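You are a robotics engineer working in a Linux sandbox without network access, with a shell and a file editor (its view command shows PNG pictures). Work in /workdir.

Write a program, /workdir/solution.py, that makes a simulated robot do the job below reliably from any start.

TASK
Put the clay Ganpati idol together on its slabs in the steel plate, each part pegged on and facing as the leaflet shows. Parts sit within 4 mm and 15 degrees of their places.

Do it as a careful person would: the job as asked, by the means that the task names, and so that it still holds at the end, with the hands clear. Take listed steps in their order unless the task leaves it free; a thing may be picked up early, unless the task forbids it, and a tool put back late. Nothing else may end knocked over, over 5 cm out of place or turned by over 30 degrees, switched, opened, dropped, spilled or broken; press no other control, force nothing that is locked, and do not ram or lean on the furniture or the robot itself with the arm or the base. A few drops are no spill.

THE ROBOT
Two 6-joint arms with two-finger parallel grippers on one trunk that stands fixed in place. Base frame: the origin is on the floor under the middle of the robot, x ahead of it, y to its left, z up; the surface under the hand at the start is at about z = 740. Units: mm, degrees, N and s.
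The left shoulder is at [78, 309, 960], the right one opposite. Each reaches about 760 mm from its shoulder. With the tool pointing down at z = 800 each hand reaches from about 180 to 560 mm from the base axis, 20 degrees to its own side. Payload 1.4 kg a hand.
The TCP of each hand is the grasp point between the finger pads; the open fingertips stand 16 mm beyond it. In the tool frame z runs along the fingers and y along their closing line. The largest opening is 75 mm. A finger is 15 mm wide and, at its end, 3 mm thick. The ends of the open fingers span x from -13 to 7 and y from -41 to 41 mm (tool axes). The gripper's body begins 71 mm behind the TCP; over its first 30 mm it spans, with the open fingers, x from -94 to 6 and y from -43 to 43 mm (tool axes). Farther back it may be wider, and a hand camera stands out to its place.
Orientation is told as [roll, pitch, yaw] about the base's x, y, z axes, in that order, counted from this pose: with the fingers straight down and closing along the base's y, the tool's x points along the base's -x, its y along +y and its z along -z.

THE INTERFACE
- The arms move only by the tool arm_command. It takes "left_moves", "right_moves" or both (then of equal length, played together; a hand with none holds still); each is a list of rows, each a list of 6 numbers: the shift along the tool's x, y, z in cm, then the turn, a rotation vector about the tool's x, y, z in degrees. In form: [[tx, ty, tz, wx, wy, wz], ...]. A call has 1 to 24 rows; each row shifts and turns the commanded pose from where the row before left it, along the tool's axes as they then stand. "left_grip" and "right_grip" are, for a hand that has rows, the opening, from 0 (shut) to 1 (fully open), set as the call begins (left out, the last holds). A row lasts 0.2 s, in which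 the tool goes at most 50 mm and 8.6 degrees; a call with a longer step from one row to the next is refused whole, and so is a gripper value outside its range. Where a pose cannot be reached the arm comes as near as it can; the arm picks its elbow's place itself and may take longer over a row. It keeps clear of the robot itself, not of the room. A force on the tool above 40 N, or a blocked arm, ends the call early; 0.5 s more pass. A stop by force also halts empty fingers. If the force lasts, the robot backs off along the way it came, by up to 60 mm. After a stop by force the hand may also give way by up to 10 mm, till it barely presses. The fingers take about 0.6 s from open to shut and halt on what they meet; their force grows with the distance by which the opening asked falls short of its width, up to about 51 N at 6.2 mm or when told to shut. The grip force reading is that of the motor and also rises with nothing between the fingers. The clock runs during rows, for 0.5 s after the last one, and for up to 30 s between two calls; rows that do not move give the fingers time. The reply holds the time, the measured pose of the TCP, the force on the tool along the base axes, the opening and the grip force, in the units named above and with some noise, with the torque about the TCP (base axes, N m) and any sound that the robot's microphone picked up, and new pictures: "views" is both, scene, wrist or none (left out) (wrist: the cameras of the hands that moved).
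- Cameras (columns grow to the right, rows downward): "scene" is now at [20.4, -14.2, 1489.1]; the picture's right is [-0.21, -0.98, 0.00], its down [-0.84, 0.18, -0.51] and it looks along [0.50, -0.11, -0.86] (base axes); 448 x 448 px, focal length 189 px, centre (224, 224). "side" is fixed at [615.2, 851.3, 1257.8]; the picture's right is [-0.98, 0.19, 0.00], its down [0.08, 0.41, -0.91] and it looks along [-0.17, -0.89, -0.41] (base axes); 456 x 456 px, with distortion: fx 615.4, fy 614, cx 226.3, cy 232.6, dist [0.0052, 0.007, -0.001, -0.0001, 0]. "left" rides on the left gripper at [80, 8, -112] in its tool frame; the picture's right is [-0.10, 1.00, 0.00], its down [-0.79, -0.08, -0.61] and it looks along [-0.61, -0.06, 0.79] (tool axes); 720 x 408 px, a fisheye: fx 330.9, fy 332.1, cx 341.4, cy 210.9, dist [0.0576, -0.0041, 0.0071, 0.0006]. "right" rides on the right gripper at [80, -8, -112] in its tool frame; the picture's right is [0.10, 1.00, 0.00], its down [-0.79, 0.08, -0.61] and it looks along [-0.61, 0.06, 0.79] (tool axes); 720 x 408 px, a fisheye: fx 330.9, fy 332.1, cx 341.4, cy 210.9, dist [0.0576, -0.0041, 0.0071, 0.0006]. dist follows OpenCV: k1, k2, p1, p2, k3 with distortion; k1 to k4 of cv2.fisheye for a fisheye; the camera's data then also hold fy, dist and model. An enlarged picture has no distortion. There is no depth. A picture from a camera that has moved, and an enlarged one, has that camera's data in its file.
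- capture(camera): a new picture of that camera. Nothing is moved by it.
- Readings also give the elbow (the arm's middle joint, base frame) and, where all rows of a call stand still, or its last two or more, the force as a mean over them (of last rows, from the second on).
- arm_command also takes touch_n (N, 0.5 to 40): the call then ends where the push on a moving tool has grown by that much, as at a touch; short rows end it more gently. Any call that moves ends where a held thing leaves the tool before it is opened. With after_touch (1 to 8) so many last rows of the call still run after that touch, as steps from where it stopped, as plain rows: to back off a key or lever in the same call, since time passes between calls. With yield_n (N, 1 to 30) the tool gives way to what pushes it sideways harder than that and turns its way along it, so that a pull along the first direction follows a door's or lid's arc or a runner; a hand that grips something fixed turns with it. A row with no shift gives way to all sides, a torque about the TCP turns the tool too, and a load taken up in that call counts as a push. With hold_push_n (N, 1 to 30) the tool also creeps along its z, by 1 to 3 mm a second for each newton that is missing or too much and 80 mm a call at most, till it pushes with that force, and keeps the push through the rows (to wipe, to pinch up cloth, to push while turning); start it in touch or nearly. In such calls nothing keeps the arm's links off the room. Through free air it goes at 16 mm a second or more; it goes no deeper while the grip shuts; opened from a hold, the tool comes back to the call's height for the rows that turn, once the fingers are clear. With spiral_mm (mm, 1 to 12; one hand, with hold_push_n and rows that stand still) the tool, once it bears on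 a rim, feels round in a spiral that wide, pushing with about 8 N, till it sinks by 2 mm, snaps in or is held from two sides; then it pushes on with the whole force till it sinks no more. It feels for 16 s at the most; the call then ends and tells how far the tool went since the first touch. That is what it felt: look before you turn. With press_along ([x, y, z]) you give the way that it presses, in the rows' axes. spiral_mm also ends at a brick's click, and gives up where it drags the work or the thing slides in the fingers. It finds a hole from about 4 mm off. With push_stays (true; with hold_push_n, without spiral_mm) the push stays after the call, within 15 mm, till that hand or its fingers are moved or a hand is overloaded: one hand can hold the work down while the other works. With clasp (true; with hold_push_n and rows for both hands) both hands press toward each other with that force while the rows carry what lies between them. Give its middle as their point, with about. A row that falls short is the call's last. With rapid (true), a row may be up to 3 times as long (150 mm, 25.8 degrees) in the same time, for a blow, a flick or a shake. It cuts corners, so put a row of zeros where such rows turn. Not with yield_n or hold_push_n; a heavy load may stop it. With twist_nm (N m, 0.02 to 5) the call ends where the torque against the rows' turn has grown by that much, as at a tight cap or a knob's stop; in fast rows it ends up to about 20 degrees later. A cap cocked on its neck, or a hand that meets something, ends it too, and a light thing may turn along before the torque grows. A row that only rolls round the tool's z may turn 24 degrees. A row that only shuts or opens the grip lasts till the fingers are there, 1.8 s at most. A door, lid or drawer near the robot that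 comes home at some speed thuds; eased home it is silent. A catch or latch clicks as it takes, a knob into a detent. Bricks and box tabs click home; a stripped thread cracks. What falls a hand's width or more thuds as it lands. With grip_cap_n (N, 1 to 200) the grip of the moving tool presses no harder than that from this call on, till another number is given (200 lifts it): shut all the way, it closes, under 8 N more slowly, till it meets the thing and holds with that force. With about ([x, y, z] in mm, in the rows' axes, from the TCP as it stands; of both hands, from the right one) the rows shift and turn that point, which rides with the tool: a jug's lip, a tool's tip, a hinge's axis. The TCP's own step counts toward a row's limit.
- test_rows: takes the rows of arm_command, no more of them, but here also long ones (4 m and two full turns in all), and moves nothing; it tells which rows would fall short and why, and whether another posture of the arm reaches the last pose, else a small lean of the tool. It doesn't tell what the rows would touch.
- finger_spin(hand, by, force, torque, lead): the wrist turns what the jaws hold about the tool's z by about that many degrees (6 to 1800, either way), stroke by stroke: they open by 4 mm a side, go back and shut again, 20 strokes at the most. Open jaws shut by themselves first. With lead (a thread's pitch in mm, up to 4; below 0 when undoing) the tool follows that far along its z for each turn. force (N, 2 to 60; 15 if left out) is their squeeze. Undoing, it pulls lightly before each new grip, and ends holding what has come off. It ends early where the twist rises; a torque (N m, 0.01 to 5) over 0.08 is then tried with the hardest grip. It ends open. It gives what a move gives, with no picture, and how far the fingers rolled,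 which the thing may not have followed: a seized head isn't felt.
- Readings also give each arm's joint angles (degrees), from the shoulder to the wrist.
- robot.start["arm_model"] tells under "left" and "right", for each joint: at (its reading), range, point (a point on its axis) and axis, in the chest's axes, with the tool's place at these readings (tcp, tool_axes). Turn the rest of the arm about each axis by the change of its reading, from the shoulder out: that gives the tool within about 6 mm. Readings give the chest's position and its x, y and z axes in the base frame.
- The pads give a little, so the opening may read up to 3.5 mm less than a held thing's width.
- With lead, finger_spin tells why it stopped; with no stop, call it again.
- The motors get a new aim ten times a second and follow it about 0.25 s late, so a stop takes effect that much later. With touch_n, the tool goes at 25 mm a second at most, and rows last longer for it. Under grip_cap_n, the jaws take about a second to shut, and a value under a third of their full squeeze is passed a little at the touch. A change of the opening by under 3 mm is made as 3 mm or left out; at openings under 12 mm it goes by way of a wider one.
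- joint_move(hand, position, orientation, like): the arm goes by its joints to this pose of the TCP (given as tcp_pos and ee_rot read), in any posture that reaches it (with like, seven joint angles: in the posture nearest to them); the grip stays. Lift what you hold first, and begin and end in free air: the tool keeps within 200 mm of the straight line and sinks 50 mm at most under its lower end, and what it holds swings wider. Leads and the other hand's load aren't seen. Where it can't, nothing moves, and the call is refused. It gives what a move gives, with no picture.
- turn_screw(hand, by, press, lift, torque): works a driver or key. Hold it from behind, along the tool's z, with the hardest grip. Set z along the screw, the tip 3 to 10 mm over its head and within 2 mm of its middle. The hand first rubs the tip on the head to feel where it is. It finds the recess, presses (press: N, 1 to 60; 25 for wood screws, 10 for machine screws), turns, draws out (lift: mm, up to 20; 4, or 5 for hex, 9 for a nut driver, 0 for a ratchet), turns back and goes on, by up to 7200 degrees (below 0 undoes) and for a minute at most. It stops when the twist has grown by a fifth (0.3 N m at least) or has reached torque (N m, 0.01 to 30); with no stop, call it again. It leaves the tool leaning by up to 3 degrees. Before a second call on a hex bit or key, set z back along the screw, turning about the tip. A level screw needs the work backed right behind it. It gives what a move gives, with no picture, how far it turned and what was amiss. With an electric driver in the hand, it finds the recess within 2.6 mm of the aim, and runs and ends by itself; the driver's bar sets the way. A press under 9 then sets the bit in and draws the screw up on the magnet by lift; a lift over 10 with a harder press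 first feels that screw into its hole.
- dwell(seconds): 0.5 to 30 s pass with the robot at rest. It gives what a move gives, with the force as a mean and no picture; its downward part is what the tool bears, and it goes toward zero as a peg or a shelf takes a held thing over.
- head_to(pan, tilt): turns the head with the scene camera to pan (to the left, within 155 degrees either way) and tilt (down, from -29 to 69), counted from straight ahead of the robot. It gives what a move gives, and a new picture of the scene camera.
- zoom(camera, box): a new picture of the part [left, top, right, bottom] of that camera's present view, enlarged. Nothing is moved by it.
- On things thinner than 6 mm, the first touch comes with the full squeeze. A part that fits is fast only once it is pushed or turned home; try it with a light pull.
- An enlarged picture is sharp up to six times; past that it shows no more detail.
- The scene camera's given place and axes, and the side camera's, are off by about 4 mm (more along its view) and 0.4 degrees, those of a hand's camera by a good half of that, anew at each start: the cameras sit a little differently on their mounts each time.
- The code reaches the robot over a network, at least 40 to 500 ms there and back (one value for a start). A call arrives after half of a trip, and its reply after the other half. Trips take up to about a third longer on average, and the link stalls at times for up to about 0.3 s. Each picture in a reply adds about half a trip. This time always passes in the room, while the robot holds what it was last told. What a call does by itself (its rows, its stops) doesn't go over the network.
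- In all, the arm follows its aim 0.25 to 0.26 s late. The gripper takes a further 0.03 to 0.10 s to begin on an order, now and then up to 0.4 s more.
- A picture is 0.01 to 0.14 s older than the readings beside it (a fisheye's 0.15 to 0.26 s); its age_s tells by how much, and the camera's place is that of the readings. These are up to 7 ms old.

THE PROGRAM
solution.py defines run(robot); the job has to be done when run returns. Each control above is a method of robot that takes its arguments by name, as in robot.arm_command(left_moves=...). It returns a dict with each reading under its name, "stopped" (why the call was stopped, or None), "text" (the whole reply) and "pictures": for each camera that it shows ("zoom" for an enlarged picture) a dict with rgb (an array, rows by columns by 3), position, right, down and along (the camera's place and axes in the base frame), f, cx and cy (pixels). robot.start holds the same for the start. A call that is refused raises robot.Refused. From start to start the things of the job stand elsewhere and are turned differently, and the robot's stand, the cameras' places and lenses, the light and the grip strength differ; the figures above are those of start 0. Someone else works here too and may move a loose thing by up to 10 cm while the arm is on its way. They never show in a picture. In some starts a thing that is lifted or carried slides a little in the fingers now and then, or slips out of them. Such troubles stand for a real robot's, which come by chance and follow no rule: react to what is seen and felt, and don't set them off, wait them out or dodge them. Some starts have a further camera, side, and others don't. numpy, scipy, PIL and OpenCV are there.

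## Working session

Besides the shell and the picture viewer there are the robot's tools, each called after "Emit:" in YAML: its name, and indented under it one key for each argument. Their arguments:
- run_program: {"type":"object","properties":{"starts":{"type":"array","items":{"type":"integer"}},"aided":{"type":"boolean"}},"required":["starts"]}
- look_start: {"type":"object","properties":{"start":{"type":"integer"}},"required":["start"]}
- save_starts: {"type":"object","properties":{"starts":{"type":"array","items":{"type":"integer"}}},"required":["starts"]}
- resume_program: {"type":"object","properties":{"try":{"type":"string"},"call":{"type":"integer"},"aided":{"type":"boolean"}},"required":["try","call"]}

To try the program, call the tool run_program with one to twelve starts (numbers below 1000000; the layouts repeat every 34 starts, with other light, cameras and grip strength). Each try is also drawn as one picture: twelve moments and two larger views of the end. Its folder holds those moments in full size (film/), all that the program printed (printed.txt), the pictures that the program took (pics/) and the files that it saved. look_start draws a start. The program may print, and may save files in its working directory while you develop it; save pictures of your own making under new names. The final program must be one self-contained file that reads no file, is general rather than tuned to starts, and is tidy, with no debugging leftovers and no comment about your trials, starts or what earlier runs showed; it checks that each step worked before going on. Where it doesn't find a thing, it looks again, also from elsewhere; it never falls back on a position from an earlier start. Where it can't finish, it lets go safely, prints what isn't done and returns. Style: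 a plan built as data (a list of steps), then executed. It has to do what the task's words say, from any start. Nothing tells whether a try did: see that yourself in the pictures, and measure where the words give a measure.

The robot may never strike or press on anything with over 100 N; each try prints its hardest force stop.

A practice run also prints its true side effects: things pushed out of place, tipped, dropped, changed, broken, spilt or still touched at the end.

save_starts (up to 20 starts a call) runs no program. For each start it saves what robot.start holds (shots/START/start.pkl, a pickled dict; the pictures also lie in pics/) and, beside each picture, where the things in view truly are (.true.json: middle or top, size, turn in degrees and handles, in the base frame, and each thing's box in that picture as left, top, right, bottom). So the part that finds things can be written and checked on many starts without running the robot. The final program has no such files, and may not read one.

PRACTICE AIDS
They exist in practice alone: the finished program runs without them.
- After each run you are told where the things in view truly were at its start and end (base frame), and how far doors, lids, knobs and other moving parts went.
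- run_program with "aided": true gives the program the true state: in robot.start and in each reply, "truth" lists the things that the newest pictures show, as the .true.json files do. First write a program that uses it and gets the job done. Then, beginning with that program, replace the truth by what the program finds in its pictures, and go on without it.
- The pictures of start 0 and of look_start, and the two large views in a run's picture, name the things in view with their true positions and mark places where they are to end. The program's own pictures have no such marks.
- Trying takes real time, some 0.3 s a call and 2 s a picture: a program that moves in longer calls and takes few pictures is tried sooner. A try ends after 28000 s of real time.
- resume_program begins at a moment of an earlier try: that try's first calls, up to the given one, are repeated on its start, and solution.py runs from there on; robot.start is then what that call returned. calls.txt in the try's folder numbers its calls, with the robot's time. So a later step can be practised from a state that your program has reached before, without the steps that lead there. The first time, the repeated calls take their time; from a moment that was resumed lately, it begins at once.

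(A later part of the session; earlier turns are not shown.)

```bash
cd /workdir && cat src/60_arm.py src/70_moving.py
```

```text
# ======================================================================== driving one arm

STILL = [0.0] * 6
PARKED = np.array([100, -10, 105, 75, 0, 0.0])


def stations_along(poses, mm):
    """Poses, a row apart, that lead through the given ones at so many mm a row, easing in and out."""
    poses = np.array(poses)
    steps = inv(poses[:-1]) @ poses[1:]
    way = np.cumsum(np.r_[0, np.maximum(norm(steps[:, :3, 3]) / mm, norm(rotvec(steps[:, :3, :3])) / min(7.8, mm / 4))])
    for count in itertools.count(1):
        speeds = np.minimum(0.4 * np.minimum(np.arange(count) + 1, count - np.arange(count)), 1)
        if speeds.sum() >= way[-1]:
            places = np.interp(np.cumsum(speeds[:-1]) / speeds.sum() * way[-1], way, np.arange(len(poses)))
            return [*(between(poses[int(at)], poses[int(at) + 1], at % 1) for at in places), poses[-1]]


def rows_to(aim, stations):
    """The rows that lead from an aim through stations, rounded as the robot takes them, and the aim they end at."""
    rows = []
    for station in stations:
        step = inv(aim) @ station
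        rows.append(np.round(np.r_[step[:3, 3] / 10, rotvec(step[:3, :3])], 2))
        aim = aim @ pose(turn(rows[-1][3:]), 10 * rows[-1][:3])
    return [row.tolist() for row in rows], aim


class OutOfReach(Trouble):
    """The robot can't follow a way that was planned for it."""


class Arm:
    """One arm, moved in true joint angles and true poses.

    aim is the pose that its motors were last told, load the piece that it holds, told in the tool's axes."""

    def __init__(self, robot, hand):
        self.robot, self.hand = robot, hand
        self.lens = View.of(robot.start['pictures'][hand])
        self.aim, self.aim_known = read_pose(robot.start, hand), False
        self.model = ArmModel(hand, inv(self.aim) @ self.lens.T)
        self.other, self.load, self.barred = None, None, np.zeros((0, 6))
        self.note(robot.start)

    def note(self, reply):
        self.reply, self.motors = reply, ik(self.hand, read_pose(reply, self.hand))[0]
        self.gap = reply[self.hand + '_finger_gap']
        self.force = np.array(reply.get(self.hand + '_mean force', reply[self.hand + '_ft_force']))
        return reply

    @property
    def lag(self):
        return ik(self.hand, self.aim)[0] - self.motors

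    @property
    def posture(self):
        return self.motors + sag(self.hand, self.motors) + backlash(self.lag)

    @property
    def q(self):
        return self.posture + self.model.zeros

    @property
    def tool(self):
        return self.model.tool(self.q)

    @property
    def held(self):
        return Piece(self.load.kind, self.tool @ self.load.T)

    def solve(self, T):
        """True joint angles for tool poses, and their margin from the limits and from postures that were refused."""
        q, margin = self.model.solve(T)
        return q, np.minimum(margin, norm(q[..., None, :] - self.barred).min(-1, initial=100) - 8)

    def leeway(self, q, gap, obstacles, fine=True, load=None):
        """How far the fingers and a load keep from obstacles; gaps count the less the farther up the arm they lie."""
        links, fingers = self.model.links(q), finger_balls(gap, fine)
        if load:
            fingers = np.r_[fingers, carried(load.T, balls_round(load.solid, load.radius / 40 if fine else 6))]
        return np.min([clearance(obstacles, carried(links[6], fingers), ROOMY),
                       clearance(obstacles, carried(links[6], wrist_balls(fine)), 2 * ROOMY + 5) / 2 - 2.2,
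                       clearance(obstacles, link_balls(links), 3 * ROOMY + 6) / 3 - 2], 0)

    def allowed(self, q):
        """Whether the hand keeps off the robot's body and its own upper arm."""
        links = self.model.links(q)
        hand = carried(links[6], np.r_[finger_balls(60, False), wrist_balls(False)])
        upper_arm = limb(apply(inv(links[1]), hand[..., :3]), (0, 0, 0, 38), (0, 0, 264, 38))
        return (np.minimum(robot_body(hand[..., :3]), upper_arm) > hand[..., 3]).all(-1)

    def obstacles(self, T=None):
        """What the other arm has to keep clear of, as this one stands or with its tool at T; the load comes last."""
        links = self.model.links(self.q if T is None else self.model.solve(T)[0])
        return [Balls(np.r_[link_balls(links), carried(links[6], WRIST_MOTORS)]), *hand_bodies(links[6], self.gap),
                *([Piece(self.load.kind, links[6] @ self.load.T)] if self.load else [])]

    def call(self, rows, grip=None, **options):
        if grip is not None:
            options[self.hand + '_grip'] = float(np.clip(grip / 75, 0, 1))
        return self.note(self.robot.arm_command(**{self.hand + '_moves': rows}, **options))

    def wait(self, rows=3, **options):
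        return self.call([STILL] * rows, **options)

    def recover_aim(self):
        """After a stop the robot keeps an aim of its own; telling it the pose that it has makes the aim known."""
        if not self.aim_known:
            reply = self.wait(1)
            try:
                self.note(self.robot.joint_move(hand=self.hand, position=reply[self.hand + '_tcp_pos'],
                                                orientation=reply[self.hand + '_ee_rot']))
            except self.robot.Refused:
                return
            self.aim, self.aim_known = read_pose(reply, self.hand), True

    def send(self, aims, still=0, mm=40, test=False, **options):
        """Leads the motors' aim through the poses. Gives why the arm was stopped, if it was."""
        stations = stations_along([self.aim, *aims], mm)
        for first in range(0, len(stations), 21):
            rows, aim = rows_to(self.aim, stations[first:first + 21])
            if test:
                self.test(rows, stations[first:first + 21])
            reply = self.call(rows + [STILL] * still * (first + 21 >= len(stations)), **options)
            if reply['stopped'] or 'out of reach' in reply['text']:
                self.aim, self.aim_known = fk(self.hand, self.motors), False
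                return reply['stopped'] or 'out of reach'
            self.aim = aim
        return None

    def test(self, rows, stations):
        """Raises OutOfReach, and bars that posture from now on, if one of the rows would fall short."""
        text = self.robot.test_rows(**{self.hand + '_moves': rows})['text']
        if 'every row is in reach' not in text:
            number = re.search(r'row (\d+)', text)
            motors = ik(self.hand, stations[min(int(number[1]), len(rows)) - 1 if number else -1])[0]
            self.barred = np.r_[self.barred, [motors + sag(self.hand, motors) + self.model.zeros]]
            raise OutOfReach(f'the {self.hand} arm cannot go that way')

    def follow(self, path, **options):
        """Goes through true joint angles (n, 6); a stop on the way is a trouble."""
        stopped = self.send(fk(self.hand, self.model.motors(np.asarray(path))), test=True, **options)
        if stopped:
            raise Trouble(f'the {self.hand} arm was stopped on its way: {stopped}')

    def steer(self, T, **options):
        """A step to a true pose that goes on from where the joints have come to rest."""
        miss = self.model.solve(T)[0] - self.q
        stopped = self.send([fk(self.hand, self.motors + self.lag + miss)], **{'mm': 14} | options)
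        if stopped:
            raise Trouble(f'the {self.hand} arm was stopped: {stopped}')

    def creep(self, goal, way, step, guided=0.0, within=np.inf, slack=0.6):
        """Goes along a line to a goal in short steps and gives how far short of it the tool was held up.

        It is steered onto the line, to within so many mm, but not over the last stretch, where something guides it."""
        push, least, waits = 0.0, np.inf, 0
        for _ in range(50):
            tool = self.tool
            left = (goal - tool)[:3, 3] @ way
            aside = (goal - tool)[:3, 3] - left * way
            keep('creep', left, aside, push, self.force)  # dev
            waits += left < slack
            if waits > 3 or left < slack and norm(aside) < within:
                break
            if push - least > 4.5:
                self.steer(shifted(tool, (least - push + 1) * way))
                break
            ahead, share = np.clip(left, 0, step), 0.75 * (left > guided or not guided)
            self.steer(pose(between(tool, goal, share)[:3, :3], tool[:3, 3] + ahead * way + share * aside))
            push += ahead - (self.tool - tool)[:3, 3] @ way
            least = min(least, push)
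        return left

    def look(self, centre, radius, scale=None):
        """An enlarged picture of a ball round a point, at so many pixels a mm if that is given."""
        view = enlarge(self.robot, self.hand, self.lens.at(self.tool @ self.model.mount), centre, radius)
        self.motors = ik(self.hand, view.T @ inv(self.model.nominal_mount))[0]
        view = view.at(self.tool @ self.model.mount)
        view.hand = self.hand
        view.hidden_by = hand_bodies(self.tool, self.gap)[1:] + hand_bodies(self.other.tool, self.other.gap)
        return view.facing(centre, radius, scale) if scale else view


def enlarge(robot, camera, lens, centre, radius):
    height, width = lens.rgb.shape[:2]
    uv = lens.project(centre)
    half = int(np.clip(radius * lens.scale(centre), width / 12, height / 2))
    left, top = (int(np.clip(middle - half, 0, size - 2 * half)) for middle, size in zip(uv, (width, height)))
    return View.of(robot.zoom(camera=camera, box=[left, top, left + 2 * half, top + 2 * half])['pictures']['zoom'])
# ======================================================================== moving both arms about the room

OVERHEAD = TABLE + 75
OPEN = 75.0


def lowest(tools, load=None):
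    """The height of the lowest point of a hand and its load."""
    balls = np.r_[finger_balls(OPEN, False), wrist_balls(False)]
    if load:
        balls = np.r_[balls, carried(load.T, balls_round(load.solid, 6))]
    return (tools[..., 2, :3] @ balls[:, :3].T - balls[:, 3]).min(-1) + tools[..., 2, 3]


class Rig:
    """Both arms and their ways through the room. doubt is by how much the room and the hands may yet be off."""

    def __init__(self, robot):
        self.robot, self.arms, self.doubt = robot, [Arm(robot, hand) for hand in HANDS], 0
        self.arms[0].other, self.arms[1].other = self.arms[::-1]
        self.room = Room(pose(p=(470, 0, TABLE)), [], [Box.standing((650, 0), (1000, 3000), 0, TABLE + 175)])

    def obstacles(self, arm):
        return [Padded(thing, self.doubt) for thing in self.room.obstacles() + arm.other.obstacles()]

    def way(self, arm, goal):
        """The corners of a way to joint angles. Only near its ends may it come low or close to things."""
        def free(q):
            links = arm.model.links(q)
            same, margin = arm.solve(links[6])
            apart = links[6][:, None, :3, 3] - tools[:, :3, 3]
            near_end = norm((q[:, None] - ends) * EFFORT).min(1) < 6
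            good = (norm(same - q) < 1) & (near_end | (margin > least_margin) & arm.allowed(q))
            good &= norm((links[4][:, :3, 3] - SHOULDER[arm.hand])[:, :2]) > 90
            good &= lowest(links[6], arm.load) > np.minimum((lows + 0.6 * norm(apart[..., :2])).min(1), OVERHEAD)
            if arm.load:
                good &= near_end | self.room.on_table(links[6][:, :3, 3])
            need, doubtful = np.minimum((gaps + 0.15 * norm(apart)).min(1), 9), np.flatnonzero(good)
            for fine in (False, True):
                doubtful = doubtful[arm.leeway(q[doubtful], arm.gap, obstacles, fine, arm.load) < need[doubtful]]
            good[doubtful] = False
            return good

        obstacles, ends = self.obstacles(arm), np.array([arm.q, goal])
        tools = arm.model.tool(ends)
        gaps, lows = arm.leeway(ends, arm.gap, obstacles, True, arm.load) - 0.3, lowest(tools, arm.load) - 3
        least_margin = min(2.5, arm.solve(tools)[1].min() - 0.2)
        raised = [arm.solve(np.array([shifted(backed(tool, back), up * Z) for back, up in
                                      ((0, 50), (50, 0), (0, 140), (50, 50), (110, 60), (50, 140))])) for tool in tools]
        return find_path(*ends, free, [q[margin > 3] for q, margin in raised])

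    def travel(self, arm, goal, opening=None, right_of_way=True):
        """Takes an arm to joint angles, with its fingers no wider on the way than they are to be there."""
        if opening is not None and opening < arm.gap - 2:
            arm.wait(1, grip=opening)
        for _ in range(4):
            arm.recover_aim()
            corners = self.way(arm, goal)
            if corners is None:
                if not (right_of_way and self.step_aside(arm.other)):
                    break
                continue
            try:
                for start, end in zip(corners, corners[1:]):
                    arm.follow(joint_line(start, end), mm=30 if arm.load else 42)
            except OutOfReach:
                continue
            if opening is not None and opening > arm.gap + 2:
                arm.wait(1, grip=opening)
            return
        raise OutOfReach(f'the {arm.hand} arm finds no way')

    def step_aside(self, arm):
        """Parks an arm if it is empty and not parked yet; tells whether it did."""
        if arm.load or abs(arm.q[0]) > 90:
            return False
        self.travel(arm, PARKED * [SIDE[arm.hand], 1, 1, 1, 1, 1], right_of_way=False)
        return True

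    def approach(self, arm, tool, away, opening=None):
        """Brings a tool to a shift away from a pose, with the other arm out of the way from there on."""
        q = arm.solve(np.array([shifted(tool, away), tool, backed(tool, STAND_OFF)]))[0]
        if arm.leeway(q, OPEN, arm.other.obstacles(), False, arm.load).min() < ROOMY - 1:
            self.step_aside(arm.other)
        self.travel(arm, q[0], opening)

    def vantages(self, arm, points, ranges, elevations, dislike, unseen=(), keep_off=(), floor=OVERHEAD):
        """Joint angles from which an arm's camera has points in sight, the best first. Unseen pieces hide nothing."""
        count = 8000
        ways = bearing(RANDOM.uniform(0, 360, count), RANDOM.uniform(*elevations, count))
        distances = RANDOM.uniform(*ranges, count)
        eyes = points.mean(0) + ways * distances[:, None]
        axes = frame(-ways, RANDOM.normal(size=ways.shape)) @ rot(X, -RANDOM.uniform(10, 18, count))
        tools = pose(axes, eyes) @ inv(arm.model.mount)
        q, margin = arm.solve(tools)
        costs = dislike(ways, q) + distances / 100 + norm((q - arm.q) * EFFORT) / 80
        good = np.flatnonzero(margin > 4)
        good = good[lowest(tools[good]) > floor]
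        good = good[np.argsort(costs[good])[:500]]
        good = good[arm.allowed(q[good]) & (arm.leeway(q[good], OPEN, [*self.obstacles(arm), *keep_off], False) > 8)][:150]
        sights = points[:, None] + (eyes[good, None] - points)[:, :, None] * np.geomspace(0.03, 0.9, 20)[:, None]
        hiding = [*self.room.furniture, *self.room.pieces(*unseen), *arm.other.obstacles()[:4], *keep_off]
        hidden = clearance(hiding, np.pad(sights, [(0, 0)] * 3 + [(0, 1)]), 2) < 0.5
        return q[good[np.argsort(costs[good] + 8 * hidden.mean(1))]]

    def visit(self, arm, postures):
        """Takes an arm to the first of some postures that it can get to, and lets it come to rest."""
        for q in postures[:4]:
            try:
                self.travel(arm, q, OPEN)
            except OutOfReach:
                continue
            arm.wait()
            return
        raise OutOfReach(f'the {arm.hand} camera cannot get there')
```

```bash
cd /workdir && cat src/74_handling.py src/75_seating.py src/76_job.py
```

```text
# ======================================================================== taking, leaving and passing parts

GRIP = 20


class Handler:
    """Takes parts and lets them go."""

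    def __init__(self, rig, scout):
        self.rig, self.scout = rig, scout

    @property
    def room(self):
        return self.rig.room

    def sight(self, arm, piece, views, reach):
        """Fits a piece anew to a picture from where the arm stands; the earlier views tell how deep it lies in that."""
        arm.wait()
        views = close_ups(piece, [*views, arm.look(piece.centre, 1.15 * piece.radius + 22)])
        drift = loosely(np.eye(4), piece.centre, 0.5, reach / 2.5)
        chain = (*drift, *loosely(piece.T, piece.centre, 2, 1))
        shots = [Shot(view, () if view is views[-1] else (*drift, *loosely(view.T, piece.centre, 0, 0.7)),
                      {piece: (piece.solid, chain)}, self.room.pieces(piece)) for view in views]
        slide(shots[-1:], drift[1], reach)
        fit(shots)
        share = agreement(shots[-1:], piece)[0]
        log('sighted', round(share, 2), (end_of(chain) - piece.T)[:3, 3], rotvec((end_of(chain) @ inv(piece.T))[:3, :3]))  # dev
        keep('sight', shots)  # dev
        if share < 0.45:
            raise Trouble('it is not where it was seen')
        piece.T = end_of(chain)
        return [shot.view for shot in shots]

    def grasp(self, arm, piece, grasp, width, views):
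        """Shuts the fingers on a piece, so that it lies at grasp in the tool's axes."""
        self.rig.approach(arm, piece.T @ inv(grasp), -STAND_OFF * (piece.T @ inv(grasp))[:3, 2], width + TO_TAKE)
        start = arm.tool
        try:
            for back, step, reach in ((18, 11, 7), (0, 5, 3)):
                views = self.sight(arm, piece, views, reach)
                goal = piece.T @ inv(grasp)
                if arm.creep(backed(goal, back), goal[:3, 2], step, within=1.0 + back / 10) > 3.5:
                    raise Trouble('the fingers met something on their way')
            arm.wait(3, grip=0, grip_cap_n=GRIP)
            arm.wait(2)
            log('gripped', round(width, 1), arm.gap, arm.reply[arm.hand + '_finger_force'], (arm.tool - goal)[:3, 3])  # dev
            if not max(width - 9, 1.5) < arm.gap < width + 6:
                arm.wait(1, grip=width + TO_TAKE)
                raise Trouble('the fingers did not close on it as they should')
        except Trouble:
            self.withdraw(arm, -arm.tool[:3, 2], (arm.tool - start)[:3, 3] @ arm.tool[:3, 2])
            raise
        arm.load = Piece(piece.kind, inv(arm.tool) @ piece.T)
        arm.load.T[1, 3] = grasp[1, 3]

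    def withdraw(self, arm, way, distance, careful=14):
        """Moves the tool straight off, gently at first."""
        arm.recover_aim()
        tool = arm.tool
        arm.creep(shifted(tool, min(careful, distance) * way), way, 4, slack=2.5)
        if distance > careful:
            arm.steer(shifted(tool, distance * way))

    def pick(self, arm, piece, grasp, width, views):
        if views[-1].hand != arm.hand:
            views = self.sight_from_afar(arm, piece, views)
        self.grasp(arm, piece, grasp, width, views)
        self.room.loose.remove(piece)
        self.withdraw(arm, Z, LIFT[2], 8)
        self.see_load(arm)

    def sight_from_afar(self, arm, piece, views):
        """Brings a piece that the other arm's camera has seen into this arm's reckoning."""
        self.scout.take_vantage(arm, piece.centre, [piece], views)
        return self.sight(arm, piece, views, 12)

    def see_load(self, arm):
        """Finds how the load lies between the fingers."""
        arm.wait()
        load, tool, fits = arm.load, arm.tool, []
        view = close_ups(arm.held, [arm.look(arm.held.centre, 1.15 * load.radius + 22)])[0]
        for swing in (0, 14, -14, 30, -30, 50, -50):
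            chain = (tool, *loosely(pose(rot(Y, swing)) @ load.T, (0, 0, 4), (4, 9, 4), (3, 1, 3)))
            shots = [Shot(view, (), {load: (load.solid, chain)})]
            slide(shots, chain[2], (7, 0, 7))
            fit(shots, (4, 3, 2, 1.3, 0.9))
            fits.append((agreement(shots, load)[0] - abs(swing) / 400, end_of(chain), shots))
            if fits[-1][0] > 0.85:
                break
        share, T, shots = max(fits, key=lambda entry: entry[0])
        log('load', len(fits), round(share, 2), (inv(tool) @ T - load.T)[:3, 3], rotvec((inv(tool) @ T @ inv(load.T))[:3, :3]), arm.gap)  # dev
        keep('load', shots)  # dev
        if arm.gap < 1.5:
            raise Trouble('it has slipped out of the fingers')
        if share > 0.4:
            load.T, load.share = inv(tool) @ T, share

    def let_go(self, arm):
        """Opens the fingers as wide as suits what stands round them, and backs them off; gives the piece as left."""
        piece, openings = arm.held, np.clip(arm.gap + 1.5 + np.array([TO_LEAVE, 10, 14, 19]), 12.5, OPEN)
        q = arm.solve(backed(arm.tool, np.array([0, 6, 14, 24, 36])))[0]
        obstacles = [piece, *self.room.obstacles(), *arm.other.obstacles()[1:4]]
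        gaps = [np.minimum(arm.leeway(q, opening, obstacles), 5).sum() for opening in openings]
        arm.load = None
        arm.wait(2, grip=openings[np.argmax(gaps)])
        self.withdraw(arm, -arm.tool[:3, 2], STAND_OFF)
        return piece

    def put_down(self, arm, tool):
        rest = tool @ arm.load.T
        self.rig.approach(arm, tool, LIFT)
        self.see_load(arm)
        tool = rest @ inv(arm.load.T)
        arm.steer(shifted(tool, 14 * Z))
        left = arm.creep(shifted(tool, -4 * Z), -Z, 2.5, guided=7)
        log('put down', left - 4)  # dev
        if left > 14:
            self.withdraw(arm, Z, LIFT[2] - left)
            raise Trouble('something lies where it was to rest')
        piece = self.let_go(arm)
        piece.T, piece.share, piece.sure = set_down(piece.kind, piece.T, self.room.levels), 0.9, True
        self.room.loose.append(piece)

    def hand_over(self, giver, tool, grasp, width):
        taker = giver.other
        self.rig.step_aside(taker)
        self.rig.travel(giver, giver.solve(tool)[0])
        self.see_load(giver)
        piece = giver.held
        views = self.sight_from_afar(taker, piece, [giver.look(piece.centre, 1.15 * piece.radius + 22)])
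        self.grasp(taker, piece, grasp, width, views)
        self.let_go(giver)
        self.see_load(taker)
# ======================================================================== putting a part on its peg

SEARCH = [(0, 0), (0, 0), (1.7, 0), (-1.7, 0), (0, 1.7), (0, -1.7)]


class Seating:
    """Puts the part that an arm holds on the peg of a step, while the other arm's camera watches."""

    def __init__(self, handler, step, arm, tool):
        self.handler, self.rig, self.room, self.step, self.arm = handler, handler.rig, handler.room, step, arm
        seats = alike_poses(step.kind, self.room.seat(step))
        self.turn = inv(seats[0]) @ min(seats, key=lambda seat: norm((seat - tool @ arm.load.T)[:3, 0]))

    @property
    def seat(self):
        return self.room.seat(self.step) @ self.turn

    @property
    def foot(self):
        return apply(self.seat, self.step.kind.hole)

    @property
    def out(self):
        return -self.seat[:3, :3] @ self.step.kind.way_in

    def tool(self, height=0.0):
        """The tool's pose with the part at a height over its seat."""
        return shifted(self.seat @ inv(self.arm.load.T), height * self.out)

    def misfit(self, T):
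        """How far the part's hole lies over its peg's foot and beside the peg, when the part is at a pose."""
        off = apply(T, self.step.kind.hole) - self.foot
        return off @ self.out, norm(np.cross(off, self.out))

    def carry_out(self):
        arm, length = self.arm, self.step.length
        self.rig.approach(arm, self.tool(), (length + 25) * self.out)
        self.post_watcher()
        self.observe(8)
        arm.steer(self.tool(length + 25))
        try:
            for offset in SEARCH:
                if self.lower(frame(self.out, X) @ [*offset, 0]):
                    break
            else:
                raise Trouble('it does not go onto its peg')
        except Trouble:
            self.handler.withdraw(arm, self.out, length + 25 - self.misfit(arm.held.T)[0])
            raise
        self.room.seated[self.step.name] = piece = self.handler.let_go(arm)
        piece.sure = True
        self.observe(3)
        return piece

    def post_watcher(self):
        """Brings the other camera to where it sees the peg from the side, and across the first one's line of sight."""
        arm, out = self.arm, self.out
        own_way = unit((self.tool() @ arm.model.mount)[:3, 3] - self.foot)
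        ring = 7 * bearing(np.arange(0, 360, 120), 0) @ frame(out, X).T
        points = np.concatenate([self.foot + height * out + ring for height in (5, self.step.length + 5)])
        holder = [*arm.obstacles(self.tool())[:4], *arm.obstacles(backed(self.tool(), STAND_OFF))[:4]]
        self.rig.visit(arm.other, self.rig.vantages(
            arm.other, points, (190, 380), (6, 60), lambda ways, _: 4 * (ways @ own_way) ** 2 + 5 * (ways @ out) ** 2,
            keep_off=holder, floor=TABLE + 45))

    def observe(self, reach):
        """Fits the idol and the part to a picture from each hand, in the reckoning of the arm that brings the part."""
        arm, room, step = self.arm, self.room, self.step
        arm.wait()
        part = arm.held if arm.load else room.seated[step.name]
        centre = (self.foot + part.centre) / 2
        radius = max(norm(part.centre - centre) + part.radius + 8, 72)
        idol = loosely(np.eye(4), self.foot, (0.4, 0.4, 0.7), reach / 3)
        things = {}
        for name, piece in room.seated.items():
            play = ((0, 0) if name == 'slabs' else ((2, 2, 6), 1.2) if name == step.name else ((0.8, 0.8, 2), 0.4))
            things[name] = piece.solid, (*idol, *loosely(piece.T, apply(piece.T, piece.kind.hole), *play))
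        if arm.load:
            things[step.name] = part.solid, (arm.tool, *loosely(arm.load.T, (0, 0, 4), (2, 4, 2), (2, 1, 2)))
        own, other = (hand.look(centre, radius, 2.6 if radius < 90 else 2) for hand in (arm, arm.other))
        camera = loosely(other.T, centre, 0.4, reach / 2)
        shots = [Shot(own, (), things, room.loose), Shot(other, camera, things, room.loose)]
        if reach > 4:
            slide(shots[:1], idol[1], reach / 2)
            slide(shots[1:], camera[1], reach)
        fit(shots, (3, 2.5, 2, 1.3, 0.9, 0.9))
        share = agreement(shots, step.name)[0]
        log('observed', round(share, 2), round(agreement(shots, step.on)[0], 2), 'idol', idol[1].x, 'cam', camera[1].x[3:],  # dev
            'part', things[step.name][1][-2].x)  # dev
        keep('observe', shots)  # dev
        for name, piece in room.seated.items():
            piece.T = end_of(things[name][1])
        if arm.load:
            arm.load.T = inv(things[step.name][1][0]) @ end_of(things[step.name][1])
        log('misfit', np.array(self.misfit(end_of(things[step.name][1]))),  # dev
            rotvec((end_of(things[step.name][1]) @ inv(self.seat))[:3, :3]))  # dev
        return share

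    def lower(self, offset):
        """One try to slide the part onto its peg; tells whether it went home."""
        arm, length = self.arm, self.step.length
        height = self.misfit(arm.held.T)[0]
        way = self.out * np.sign(length + 6 - height)
        arm.creep(self.tool(length + 6), way, 7 if height > length + 6 else 3, within=1.5)
        self.observe(3)
        arm.creep(shifted(self.tool(length + 2.5), offset), -self.out, 1.5, within=0.6)
        left = arm.creep(shifted(self.tool(-1.5), offset), -self.out, 1.8, guided=length - 1.5) - 1.5
        log('lowered', left)  # dev
        self.observe(3)
        height, beside = self.misfit(arm.held.T)
        return height < 3.5 and beside < 2.5
# ======================================================================== the job

class Job:
    """Works through the plan."""

    def __init__(self, robot):
        self.rig = Rig(robot)
        self.scout = Scout(self.rig)
        self.handler = Handler(self.rig, self.scout)

    @property
    def room(self):
        return self.rig.room

    @property
    def holder(self):
        return next((arm for arm in self.rig.arms if arm.load), None)

    def prepare(self):
        self.scout.survey()
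        self.scout.calibrate()

    def carry_out(self, step):
        """Brings a part of the step's kind to its seat, and begins anew from what is seen when a move fails."""
        for _ in range(12):
            keep('state', self, step)  # dev
            try:
                if not self.holder:
                    self.fetch(step)
                self.move_on(step)
            except Trouble as trouble:
                print(f'{step.name}: {trouble}')
                log('TROUBLE', step.name, trouble)  # dev
                self.recover()
            if step.name in self.room.seated:
                return
        raise Trouble(f'the {step.name} could not be seated')

    def fetch(self, step):
        piece, views = self.scout.find(step.kind, self.room.seat(step)[:3, 3])
        planner = Planner(self.rig.arms, self.room, step, piece)
        choice = planner.first_grasp()
        if not choice:
            raise Trouble('there is no way to take it')
        arm, grasp, width = choice
        log('PICK', step.name, arm.hand, round(width), round(angle((piece.T @ inv(grasp))[:3, 2], -Z)))  # dev
        self.handler.pick(arm, piece, grasp, width, views)
        self.planner = planner

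    def move_on(self, step):
        arm = self.holder
        route = self.planner.onward(arm)
        if not route:
            raise Trouble('there is no way on with it')
        if route.action == 'seat':
            Seating(self.handler, step, arm, route.tool).carry_out()
            self.room.level()
        elif route.action == 'rest':
            self.handler.put_down(arm, route.tool)
        else:
            self.handler.hand_over(arm, route.tool, route.onward, route.width)

    def recover(self):
        for arm in self.rig.arms:
            arm.recover_aim()
            arm.wait(1)
            if arm.load and arm.gap < 1.5:
                self.room.loose.append(Piece(arm.load.kind, set_down(arm.load.kind, arm.held.T, self.room.levels)))
                arm.load = None


def run(robot):
    job = Job(robot)
    try:
        job.prepare()
        for step in PLAN:
            job.carry_out(step)
    except Trouble as trouble:
        print(trouble)
```

```bash
cd /workdir && cat src/10_geometry.py src/20_kinematics.py src/43_parts.py src/52_room.py
```

```text
import base64
import copy
import functools
import itertools
import lzma
import re
from dataclasses import dataclass, field

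import cv2
import numpy as np
from scipy import ndimage, sparse
from scipy.optimize import least_squares, linear_sum_assignment
from scipy.spatial import cKDTree
from scipy.spatial.distance import cdist
from scipy.spatial.transform import Rotation
from scipy.special import expit

HANDS = ('left', 'right')
OTHER = {'left': 'right', 'right': 'left'}
SIDE = {'left': 1, 'right': -1}
X, Y, Z = np.eye(3)
TABLE = 740.0
RANDOM = np.random.default_rng(0)


class Trouble(Exception):
    """A step did not work out; the message tells what was seen or felt."""


# ======================================================================== geometry

def norm(v):
    return np.sqrt(np.einsum('...i,...i', v, v))


def unit(v):
    v = np.asarray(v, float)
    return v / (norm(v)[..., None] + 1e-12)


def turn(vector):
    """Rotation matrices from rotation vectors in degrees."""
    vector = np.radians(vector)
    return Rotation.from_rotvec(vector.reshape(-1, 3)).as_matrix().reshape(vector.shape + (3,))


def rot(axis, degrees):
    return turn(unit(axis) * np.asarray(degrees, float)[..., None])


def rotvec(R):
    return np.degrees(Rotation.from_matrix(R.reshape(-1, 3, 3)).as_rotvec()).reshape(R.shape[:-1])


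def angle(a, b):
    return np.degrees(np.arccos(np.clip(np.einsum('...i,...i', unit(a), unit(b)), -1, 1)))


def pose(R=np.eye(3), p=(0, 0, 0)):
    R, p = np.asarray(R, float), np.asarray(p, float)
    T = np.zeros(np.broadcast_shapes(R.shape[:-2], p.shape[:-1]) + (4, 4))
    T[..., :3, :3], T[..., :3, 3], T[..., 3, 3] = R, p, 1
    return T


def inv(T):
    R = np.swapaxes(T[..., :3, :3], -1, -2)
    return pose(R, -(R @ T[..., :3, 3:])[..., 0])


def apply(T, points):
    """Points (3,) or (n, 3) carried by one pose or by a stack of poses."""
    points = np.asarray(points, float)
    if points.ndim == 1:
        return T[..., :3, :3] @ points + T[..., :3, 3]
    return points @ np.swapaxes(T[..., :3, :3], -1, -2) + T[..., None, :3, 3]


def shifted(T, by):
    return pose(T[..., :3, :3], T[..., :3, 3] + np.asarray(by, float))


def nudge(x):
    """The pose of a small turn x[:3] (degrees) and a shift x[3:]."""
    return pose(turn(x[..., :3]), x[..., 3:6])


def frame(z, x):
    """Axes with the given z, and with x as near to the given one as that allows."""
    z = unit(z)
    y = unit(np.cross(z, x))
    return np.stack([np.cross(y, z), y, np.broadcast_to(z, y.shape)], -1)


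def bearing(azimuth, elevation):
    a, e = np.broadcast_arrays(np.radians(azimuth), np.radians(elevation))
    return np.stack([np.cos(e) * np.cos(a), np.cos(e) * np.sin(a), np.sin(e)], -1)


def between(A, B, share):
    """Poses on the straight way from A to B."""
    share = np.asarray(share, float)[..., None]
    return pose(A[:3, :3] @ turn(rotvec(A[:3, :3].T @ B[:3, :3]) * share), A[:3, 3] + (B[:3, 3] - A[:3, 3]) * share)

# ======================================================================== kinematics

SHOULDER = {'left': np.array([60.0, 300.0, 960.0]), 'right': np.array([60.0, -300.0, 960.0])}
JOINTS = ((2, (0, 0, 0)), (1, (20, 0, 0)), (1, (0, 0, 264)), (1, (245, 0, 60)), (2, (74, 0, 0)), (0, (0, 0, 0)))
LIMITS = np.array([[-148, 148], [-88, 118], [2, 175], [-88, 88], [-88, 88], [-118, 118.0]])
FLANGE = pose([[0, 0, 1], [0, 1, 0], [-1, 0, 0]], (166.3, 0, -44))
DOWN = np.diag([-1.0, 1.0, -1.0])
LINK_MASSES = ((1, (0, 0, 132), 1.5), (2, (130, 0, 50), 1.0), (3, (50, 0, 20), 0.45), (4, (10, 0, 0), 0.4),
               (5, (70, 0, 0), 0.7))
HOME_JOINTS = np.array([0, 11, 109, 60, 0, 0.0])


def link_frames(hand, q):
    """Frames of the six links and of the tool for joint angles (..., 6)."""
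    q = np.radians(np.asarray(q, float) - [0, 0, 90, 0, 0, 0])
    T, frames = pose(p=SHOULDER[hand]), []
    for k, (axis, offset) in enumerate(JOINTS):
        J = pose(p=np.broadcast_to(offset, q.shape[:-1] + (3,)))
        i, j = (axis + 1) % 3, (axis + 2) % 3
        J[..., i, i] = J[..., j, j] = np.cos(q[..., k])
        J[..., j, i] = np.sin(q[..., k])
        J[..., i, j] = -J[..., j, i]
        T = T @ J
        frames.append(T)
    return frames + [T @ FLANGE]


def fk(hand, q):
    return link_frames(hand, q)[-1]


def ik(hand, T):
    """Joint angles for tool poses (..., 4, 4), and how many degrees they keep from the nearest limit."""
    R, p = T[..., :3, :3], T[..., :3, 3]
    w = p - 166.3 * R[..., 2] - 44 * R[..., 0] - SHOULDER[hand]
    q1 = np.arctan2(w[..., 1], w[..., 0])
    M = R @ FLANGE[:3, :3].T
    c, s = np.cos(q1)[..., None], np.sin(q1)[..., None]
    n0, n1, n2 = c * M[..., 0, :] + s * M[..., 1, :], c * M[..., 1, :] - s * M[..., 0, :], M[..., 2, :]
    q5 = np.arcsin(np.clip(n1[..., 0], -1, 1))
    q6 = np.arctan2(-n1[..., 2], n1[..., 1])
    pitch = np.arctan2(-n2[..., 0], n0[..., 0])
    r = np.hypot(w[..., 0], w[..., 1]) - 20 - 74 * np.cos(pitch)
    h = w[..., 2] + 74 * np.sin(pitch)
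    upper, fore = 264.0, np.hypot(245, 60)
    cos_bend = (r * r + h * h - upper ** 2 - fore ** 2) / (2 * upper * fore)
    bend = np.arccos(np.clip(cos_bend, -1, 1))
    q2 = np.arctan2(r, h) - np.arctan2(fore * np.sin(bend), upper + fore * np.cos(bend))
    q3 = bend + np.arctan2(60, 245)
    q4 = (pitch - q2 - q3 + 1.5 * np.pi) % (2 * np.pi) - np.pi
    q = np.degrees(np.stack([q1, q2, q3, q4, q5, q6], -1))
    margin = np.minimum(q - LIMITS[:, 0], LIMITS[:, 1] - q).min(-1)
    stretch = np.where(cos_bend < 1, np.degrees(bend) - 12, -12 - 100 * (cos_bend - 1))
    return q, np.minimum(margin, stretch)


def sag(hand, q):
    """How far the links hang off their motors' angles under their own weight, in degrees."""
    frames = link_frames(hand, q)
    torque = np.zeros(np.shape(q))
    for link, centre, mass in LINK_MASSES:
        for j in range(link + 1):
            lever = apply(frames[link], centre) - frames[j][..., :3, 3]
            axis = frames[j][..., :3, JOINTS[j][0]]
            torque[..., j] += 0.00981 * mass * (lever[..., 0] * axis[..., 1] - lever[..., 1] * axis[..., 0])
    return (torque * [0, 0.059, 0.025, 0.40, 0.50, 0] + np.tanh(torque / 0.05) * [0, 0, 0, 0.10, 0.11, 0]
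            + (q - HOME_JOINTS) * [0, 0.0037, 0.0052, 0.0039, 0.0022, 0] + [0, -0.56, 0.08, 0.23, 0, 0])


def backlash(lag):
    """How far the links trail their motors, from how far the motors trail their command."""
    return np.clip(lag, -0.4, 0.4) * [-0.38, -0.07, 0, 0, 0, 0] + np.tanh(lag / 0.05) * [0, 0, 0, 0, 0.03, -0.07]


def read_pose(reply, hand):
    R = Rotation.from_euler('xyz', reply[hand + '_ee_rot'], degrees=True).as_matrix() @ DOWN
    return pose(R, reply[hand + '_tcp_pos'])


class ArmModel:
    """Where an arm truly is. Its errors: six joint zeros, a shift of the shoulder, the seat of the camera."""
    SPREAD = np.array([0.5, 0.35, 0.4, 2.4, 2.0, 2.5, 1.3, 1.3, 1.3, 0.12, 0.12, 0.12, 1.3, 1.3, 3.4])

    def __init__(self, hand, nominal_mount):
        self.hand, self.nominal_mount = hand, nominal_mount
        self.set(np.zeros(15))

    def set(self, errors):
        self.errors, self.zeros = errors, errors[:6]
        home = fk(self.hand, [HOME_JOINTS, HOME_JOINTS + self.zeros])[:, :3, 3]
        self.shift = errors[6:9] + home[0] - home[1] + [0, 1.1 * SIDE[self.hand], 1.5]
        self.mount = self.nominal_mount @ nudge(errors[9:])

    def links(self, q):
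        return [shifted(T, self.shift) for T in link_frames(self.hand, q)]

    def tool(self, q):
        """The tool's pose at true joint angles."""
        return shifted(fk(self.hand, q), self.shift)

    def motors(self, q):
        """What the motors read at true joint angles."""
        return q - self.zeros - sag(self.hand, q - self.zeros)

    def solve(self, T):
        """True joint angles for true tool poses, and the margin that the motors then keep from their limits."""
        q, margin = ik(self.hand, shifted(T, -self.shift))
        motors = q - self.zeros
        limit = np.minimum(motors - LIMITS[:, 0], LIMITS[:, 1] - motors).min(-1)
        return q, np.minimum(np.minimum(limit, motors[..., 2] - 26), margin + 2)

# ======================================================================== the kinds of parts, and their places

@dataclass(frozen=True)
class Kind:
    """A shape within two corners, the place where it takes its peg, and the turns about z that leave it alike."""
    shape: object
    low: tuple
    high: tuple
    hole: tuple
    alike: int = 1
    way_in: tuple = (0, 0, -1)

    def solid(self):
        return Solid(self.shape, self.low, self.high, float(np.clip(norm(np.subtract(self.high, self.low)) / 140, 0.6, 1.3)))


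ROUND = 24
SLABS = Kind(slabs, (-101, -91, 0), (101, 81, 40), (0, 0, 0))
BOLSTER = Kind(bolster, (-26, -13, -11), (26, 13, 12), (0, 0, -10.5), 2)
BELLY = Kind(belly, (-28, -28, -28), (28, 28, 28), (0, 0, -28), ROUND)
RIGHT_LEG = Kind(right_leg, (-34, -35, -17), (34, 35, 18), (-14.6, -13, -17))
LEFT_LEG = Kind(left_leg, (-34, -35, -17), (34, 35, 18), (14.6, -13, -17))
CHEST = Kind(chest, (-41, -23, -21), (41, 22, 22), (0, -0.5, -21))
BLESSING_ARM = Kind(blessing_arm, (-13, -32, -24), (12, 32, 25), (1.2, -2.8, -24))
OPEN_ARM = Kind(open_arm, (-10, -44, -24), (15, 41, 25), (1.35, 5, -24))
HEAD = Kind(head, (-23, -27, -27), (23, 27, 27), (0, 2.1, -27))
TRUNK = Kind(trunk, (-10, -26, -51), (28, 16, 12), (0, 0, 0), way_in=tuple(bearing(90, -20)))
EAR = Kind(ear, (-22, -8, -22), (23, 8, 23), (-13.6, 0, -22))
CROWN = Kind(crown, (-22, -22, -22), (22, 22, 22), (0, 0, -22), ROUND)
MOUSE = Kind(mouse, (-21, -11, -10), (22, 11, 12), (2.3, 0.6, -9.5))
MODAK = Kind(modak, (-10, -10, -11), (10, 10, 11), (0, 0, -11), ROUND)
HALO = Kind(halo, (-53, -8, -79), (53, 8, 80), (0, 0, -79))
FINGER = Kind(finger, (-95, 0, -63), (8, 23, 17), (0, 0, 0))
WRIST = Kind(wrist, (-96, -45, -190), (106, 45, -60), (0, 0, 0))


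@dataclass(frozen=True)
class Step:
    """A part goes on a peg of another: the peg's foot in that one's axes, its length, and the part's turn on it."""
    name: str
    kind: Kind
    on: str
    peg: tuple
    length: float
    yaw: float = 0.0


PLAN = [
    Step('right bolster', BOLSTER, 'slabs', (-56.4, 43.7, 27.0), 11.0),
    Step('left bolster', BOLSTER, 'slabs', (56.4, 43.7, 27.0), 11.0),
    Step('belly', BELLY, 'slabs', (0, 10.4, 27.0), 11.4),
    Step('right leg', RIGHT_LEG, 'slabs', (-52.4, -25.9, 27.0), 11.6),
    Step('left leg', LEFT_LEG, 'slabs', (52.4, -25.9, 27.0), 11.6),
    Step('mouse', MOUSE, 'slabs', (40.4, -72.3, 14.8), 8.6),
    Step('chest', CHEST, 'belly', (0, 0, 15.0), 12.5),
    Step('blessing arm', BLESSING_ARM, 'right leg', (-14.2, -0.1, 7.1), 10.0),
    Step('open-handed arm', OPEN_ARM, 'left leg', (14.2, -0.1, 7.1), 10.0),
    Step('head', HEAD, 'chest', (0, -0.5, 8.9), 12.4),
    Step('trunk', TRUNK, 'head', (0, -19.4, -10.9), 15.5),
    Step('right ear', EAR, 'chest', (-32.2, 1.5, 8.9), 12.4, 180),
    Step('left ear', EAR, 'chest', (32.2, 1.5, 8.9), 12.4),
    Step('crown', CROWN, 'head', (0, 2.1, 15.0), 11.0),
    Step('modak', MODAK, 'open-handed arm', (1.5, -30.7, -15.2), 10.0),
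    Step('halo', HALO, 'slabs', (0, 53.7, 27.0), 11.3),
]
STEPS = {step.name: step for step in PLAN}

# ======================================================================== keeping clear of things

ROOMY = 16.0
EFFORT = np.array([1.2, 1.2, 1, 0.6, 0.5, 0.3])
UPPER_ARM = np.linspace([0, 0, 60, 50], [0, 0, 264, 50], 5)
FOREARM = np.linspace([20, 0, 50, 45], [245, 0, 60, 45], 6)
WRIST_MOTORS = np.array([[-44, 0, -215, 42], [-95, 0, -195, 45.0]])
TABLE_TOP = Box.standing((600, 0), (1200, 3000), 0, TABLE)
WALL = Box(pose(p=(500, -950, 1000)), np.array([1000, 200, 1000]))


def robot_body(p):
    """What the robot keeps its hands out of: its trunk, its shoulders and its head."""
    p = mirror(p, Y)
    return union(block(p, (0, 0, 551), (163, 430, 302)), limb(p, (60, 300, 700, 50), (60, 300, 900, 50)),
                 block(p, (0, 0, 1200), (110, 150, 400)))


@dataclass(eq=False)
class Balls:
    """An obstacle made of balls (x, y, z, radius)."""
    balls: np.ndarray

    def __post_init__(self):
        self.centre = self.balls[:, :3].mean(0)
        self.radius = (norm(self.balls[:, :3] - self.centre) + self.balls[:, 3]).max()

    def distance(self, points):
        return (cdist(points, self.balls[:, :3]) - self.balls[:, 3]).min(1)


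class Padded:
    """An obstacle with a margin round it."""

    def __init__(self, thing, margin):
        self.thing, self.margin, self.centre, self.radius = thing, margin, thing.centre, thing.radius + margin

    def distance(self, points):
        return self.thing.distance(points) - self.margin


def thinned(points, count):
    return points[np.random.default_rng(0).permutation(len(points))[:count]]


@functools.cache
def balls_round(solid, slack, growth=0.0):
    """A few balls that cover a solid. They stand out by slack, and by more with the distance from its origin."""
    cells = thinned(np.argwhere(solid.grid < -0.4), 60000)
    centres, depth = solid.low + cells * solid.step, -solid.grid[tuple(cells.T)]
    ridge = depth > ndimage.maximum_filter(-solid.grid, 3)[tuple(cells.T)] - 0.7 * solid.step
    balls = thinned(np.c_[centres, depth + slack + growth * norm(centres)][ridge], 2000)
    skin = thinned(solid.points, 6000)
    covers = np.array([norm(skin - ball[:3]) < ball[3] for ball in balls])
    gains, left, chosen = covers.sum(1), np.ones(len(skin), bool), []
    while gains.max() > 2:
        chosen.append(gains.argmax())
        gains -= covers[:, left & covers[chosen[-1]]].sum(1)
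        left &= ~covers[chosen[-1]]
    return balls[chosen]


def carried(T, balls):
    centres = balls[..., :3] @ np.swapaxes(T[..., :3, :3], -1, -2) + T[..., None, :3, 3]
    return np.concatenate([centres, np.broadcast_to(balls[..., 3:], (*centres.shape[:-1], 1))], -1)


def finger_balls(gap, fine=True):
    """The fingers in the tool's axes, for one opening or for many."""
    finger = balls_round(FINGER.solid, 0.4 if fine else 5, 0.05) + np.multiply.outer(gap, [[0, 0.5, 0, 0]])
    return np.concatenate([finger, finger * [1, -1, 1, 1]], -2)


def wrist_balls(fine=True):
    return np.r_[balls_round(WRIST.solid, 3 if fine else 10), WRIST_MOTORS]


def link_balls(links):
    return np.concatenate([carried(links[1], UPPER_ARM), carried(links[2], FOREARM)], -2)


def hand_bodies(tool, gap):
    finger = pose(p=(0, gap / 2, 0))
    return [Body(WRIST.solid, tool), Body(FINGER.solid, tool @ finger),
            Body(FINGER.solid, tool @ np.diag([1.0, -1, 1, 1]) @ finger)]


def clearance(obstacles, balls, most=ROOMY):
    """The least gap between obstacles and each set of balls (..., n, 4), up to a most."""
    centres, radii = np.ascontiguousarray(balls[..., :3]).reshape(-1, 3), balls[..., 3].ravel()
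    gaps = np.full(len(radii), float(most))
    low, high = (centres - radii[:, None]).min(0, initial=1e4), (centres + radii[:, None]).max(0, initial=-1e4)
    for obstacle in obstacles:
        if norm(np.clip(obstacle.centre, low, high) - obstacle.centre) < obstacle.radius + most:
            near = np.flatnonzero(norm(centres - obstacle.centre) - radii < obstacle.radius + most)
            gaps[near] = np.minimum(gaps[near], obstacle.distance(centres[near]) - radii[near])
    return gaps.reshape(balls.shape[:-1]).min(-1)


class Room:
    """What is known of the things on the table."""

    def __init__(self, base, boards, furniture):
        self.boards, self.furniture, self.loose, self.seated = boards, furniture, [], {'slabs': Piece(SLABS, base)}

    @property
    def base(self):
        return self.seated['slabs'].T

    @property
    def levels(self):
        """What a part may lie on."""
        return self.boards + [Box(self.base @ pose(p=(0, y, 0)), np.array(half))
                              for y, half in ((-5, (98, 83, 15)), (7.4, (83, 58, 27)))]

    @property
    def rim(self):
        """The steel plate's rim."""
        return Balls(carried(self.base, np.c_[141 * bearing(np.arange(0, 360, 4), 0) + 7 * Z, np.full(90, 10)]))

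    def pieces(self, *without):
        return [piece for piece in (*self.seated.values(), *self.loose) if piece not in without]

    def obstacles(self, *without):
        """The ground counts as a little lower than it is, since a fingertip may touch it."""
        ground = [Box(shifted(box.T, -1.5 * Z), box.half) for box in (TABLE_TOP, *self.boards)]
        return [WALL, self.rim, *ground, *self.furniture,
                *(piece if piece.sure or piece.radius > 35 else Balls(np.array([[*piece.centre, piece.radius + 2]]))
                  for piece in self.pieces(*without))]

    def on_table(self, points):
        """Whether a part may lie at points."""
        ahead = points[..., 0] - self.base[0, 3]
        return (ahead > -240) & (ahead < 360) & (abs(points[..., 1] + 100) < 680) & (self.furniture[-1].distance(points) > -10)

    def move(self, by):
        for thing in (*self.boards, *self.furniture, *self.pieces()):
            thing.T = by @ thing.T

    def level(self):
        """Sets the idol back onto the table; an arm's reckoning has it a little off."""
        by = pose(frame(Z, self.base[:3, 0]), (*self.base[:2, 3], TABLE)) @ inv(self.base)
        for piece in self.seated.values():
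            piece.T = by @ piece.T

    def seat(self, step):
        """Where a part belongs: on its peg as that stands, square to the slabs unless its own peg is square."""
        bearer = self.seated[step.on].T if step.on in self.seated else self.seat(STEPS[step.on])
        axes = (bearer if step.kind is TRUNK else self.base)[:3, :3] @ rot(Z, step.yaw)
        return pose(axes, apply(bearer, step.peg) - axes @ step.kind.hole)

    def free_spots(self, piece, keep_off):
        """Level places on the table or a board with room for a part and a hand, well spread."""
        grid = np.stack(np.meshgrid(np.arange(-150, 100, 12) + self.base[0, 3], np.arange(-600, 400, 12), TABLE), -1)
        spots, radius = grid.reshape(-1, 3), min(piece.radius, 45)
        levels = level_at(self.boards, spots[:, None] + (radius + 6) * bearing(np.arange(0, 360, 45), 0))
        spots = np.c_[spots[:, :2], levels[:, 0]][np.ptp(levels, axis=1) == 0]
        spots = spots[norm(spots - self.base[:3, 3]) > 160 + radius]
        probes = np.c_[spots + 10 * Z, np.full(len(spots), radius)][:, None]
        gaps = clearance([*self.furniture, *self.pieces(piece), *keep_off], probes, 45) - abs(spots[:, 1] + 50) / 100
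        chosen = []
        while len(chosen) < 14 and gaps.max(initial=0) > 12:
            chosen.append(spots[gaps.argmax()])
            gaps[norm(spots - chosen[-1]) < 60] = 0
        return np.reshape(chosen, (-1, 3))


def joint_line(a, b):
    return np.linspace(a, b, int(norm((b - a) * EFFORT) / 1.6) + 2)[1:]


def find_path(start, goal, free, hints, tries=250):
    """The corners of a way through free joint angles, found by two trees that grow toward each other."""
    def grow(tree, target):
        branch = min(tree, key=lambda branch: norm(branch[-1] - target))
        line = joint_line(branch[-1], target)
        reached = np.argmin(np.r_[free(line), False])
        if reached == len(line) or reached > 4:
            tree.append([*branch, line[-1] if reached == len(line) else line[reached - 3]])
        return reached == len(line)

    trees = [[[start]], [[goal]]]
    if grow(trees[0], goal):
        return [start, goal]
    for tree, targets in zip(trees, hints):
        for target in targets:
            grow(tree, target)
    for k in range(tries):
        mine, other = trees[k % 2], trees[1 - k % 2]
        if k > 1:
            grow(mine, np.clip(start + RANDOM.random() * (goal - start) + RANDOM.normal(0, 12 + k / 5, 6), *LIMITS.T))
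        if grow(other, mine[-1][-1]):
            corners = trees[0][-1] + trees[1][-1][-2::-1]
            path = [start]
            while len(corners) > 1:
                corners = corners[next(n for n in range(len(corners) - 1, 0, -1)
                                       if n == 1 or free(joint_line(corners[0], corners[n])).all()):]
                path.append(corners[0])
            return path
    return None
```

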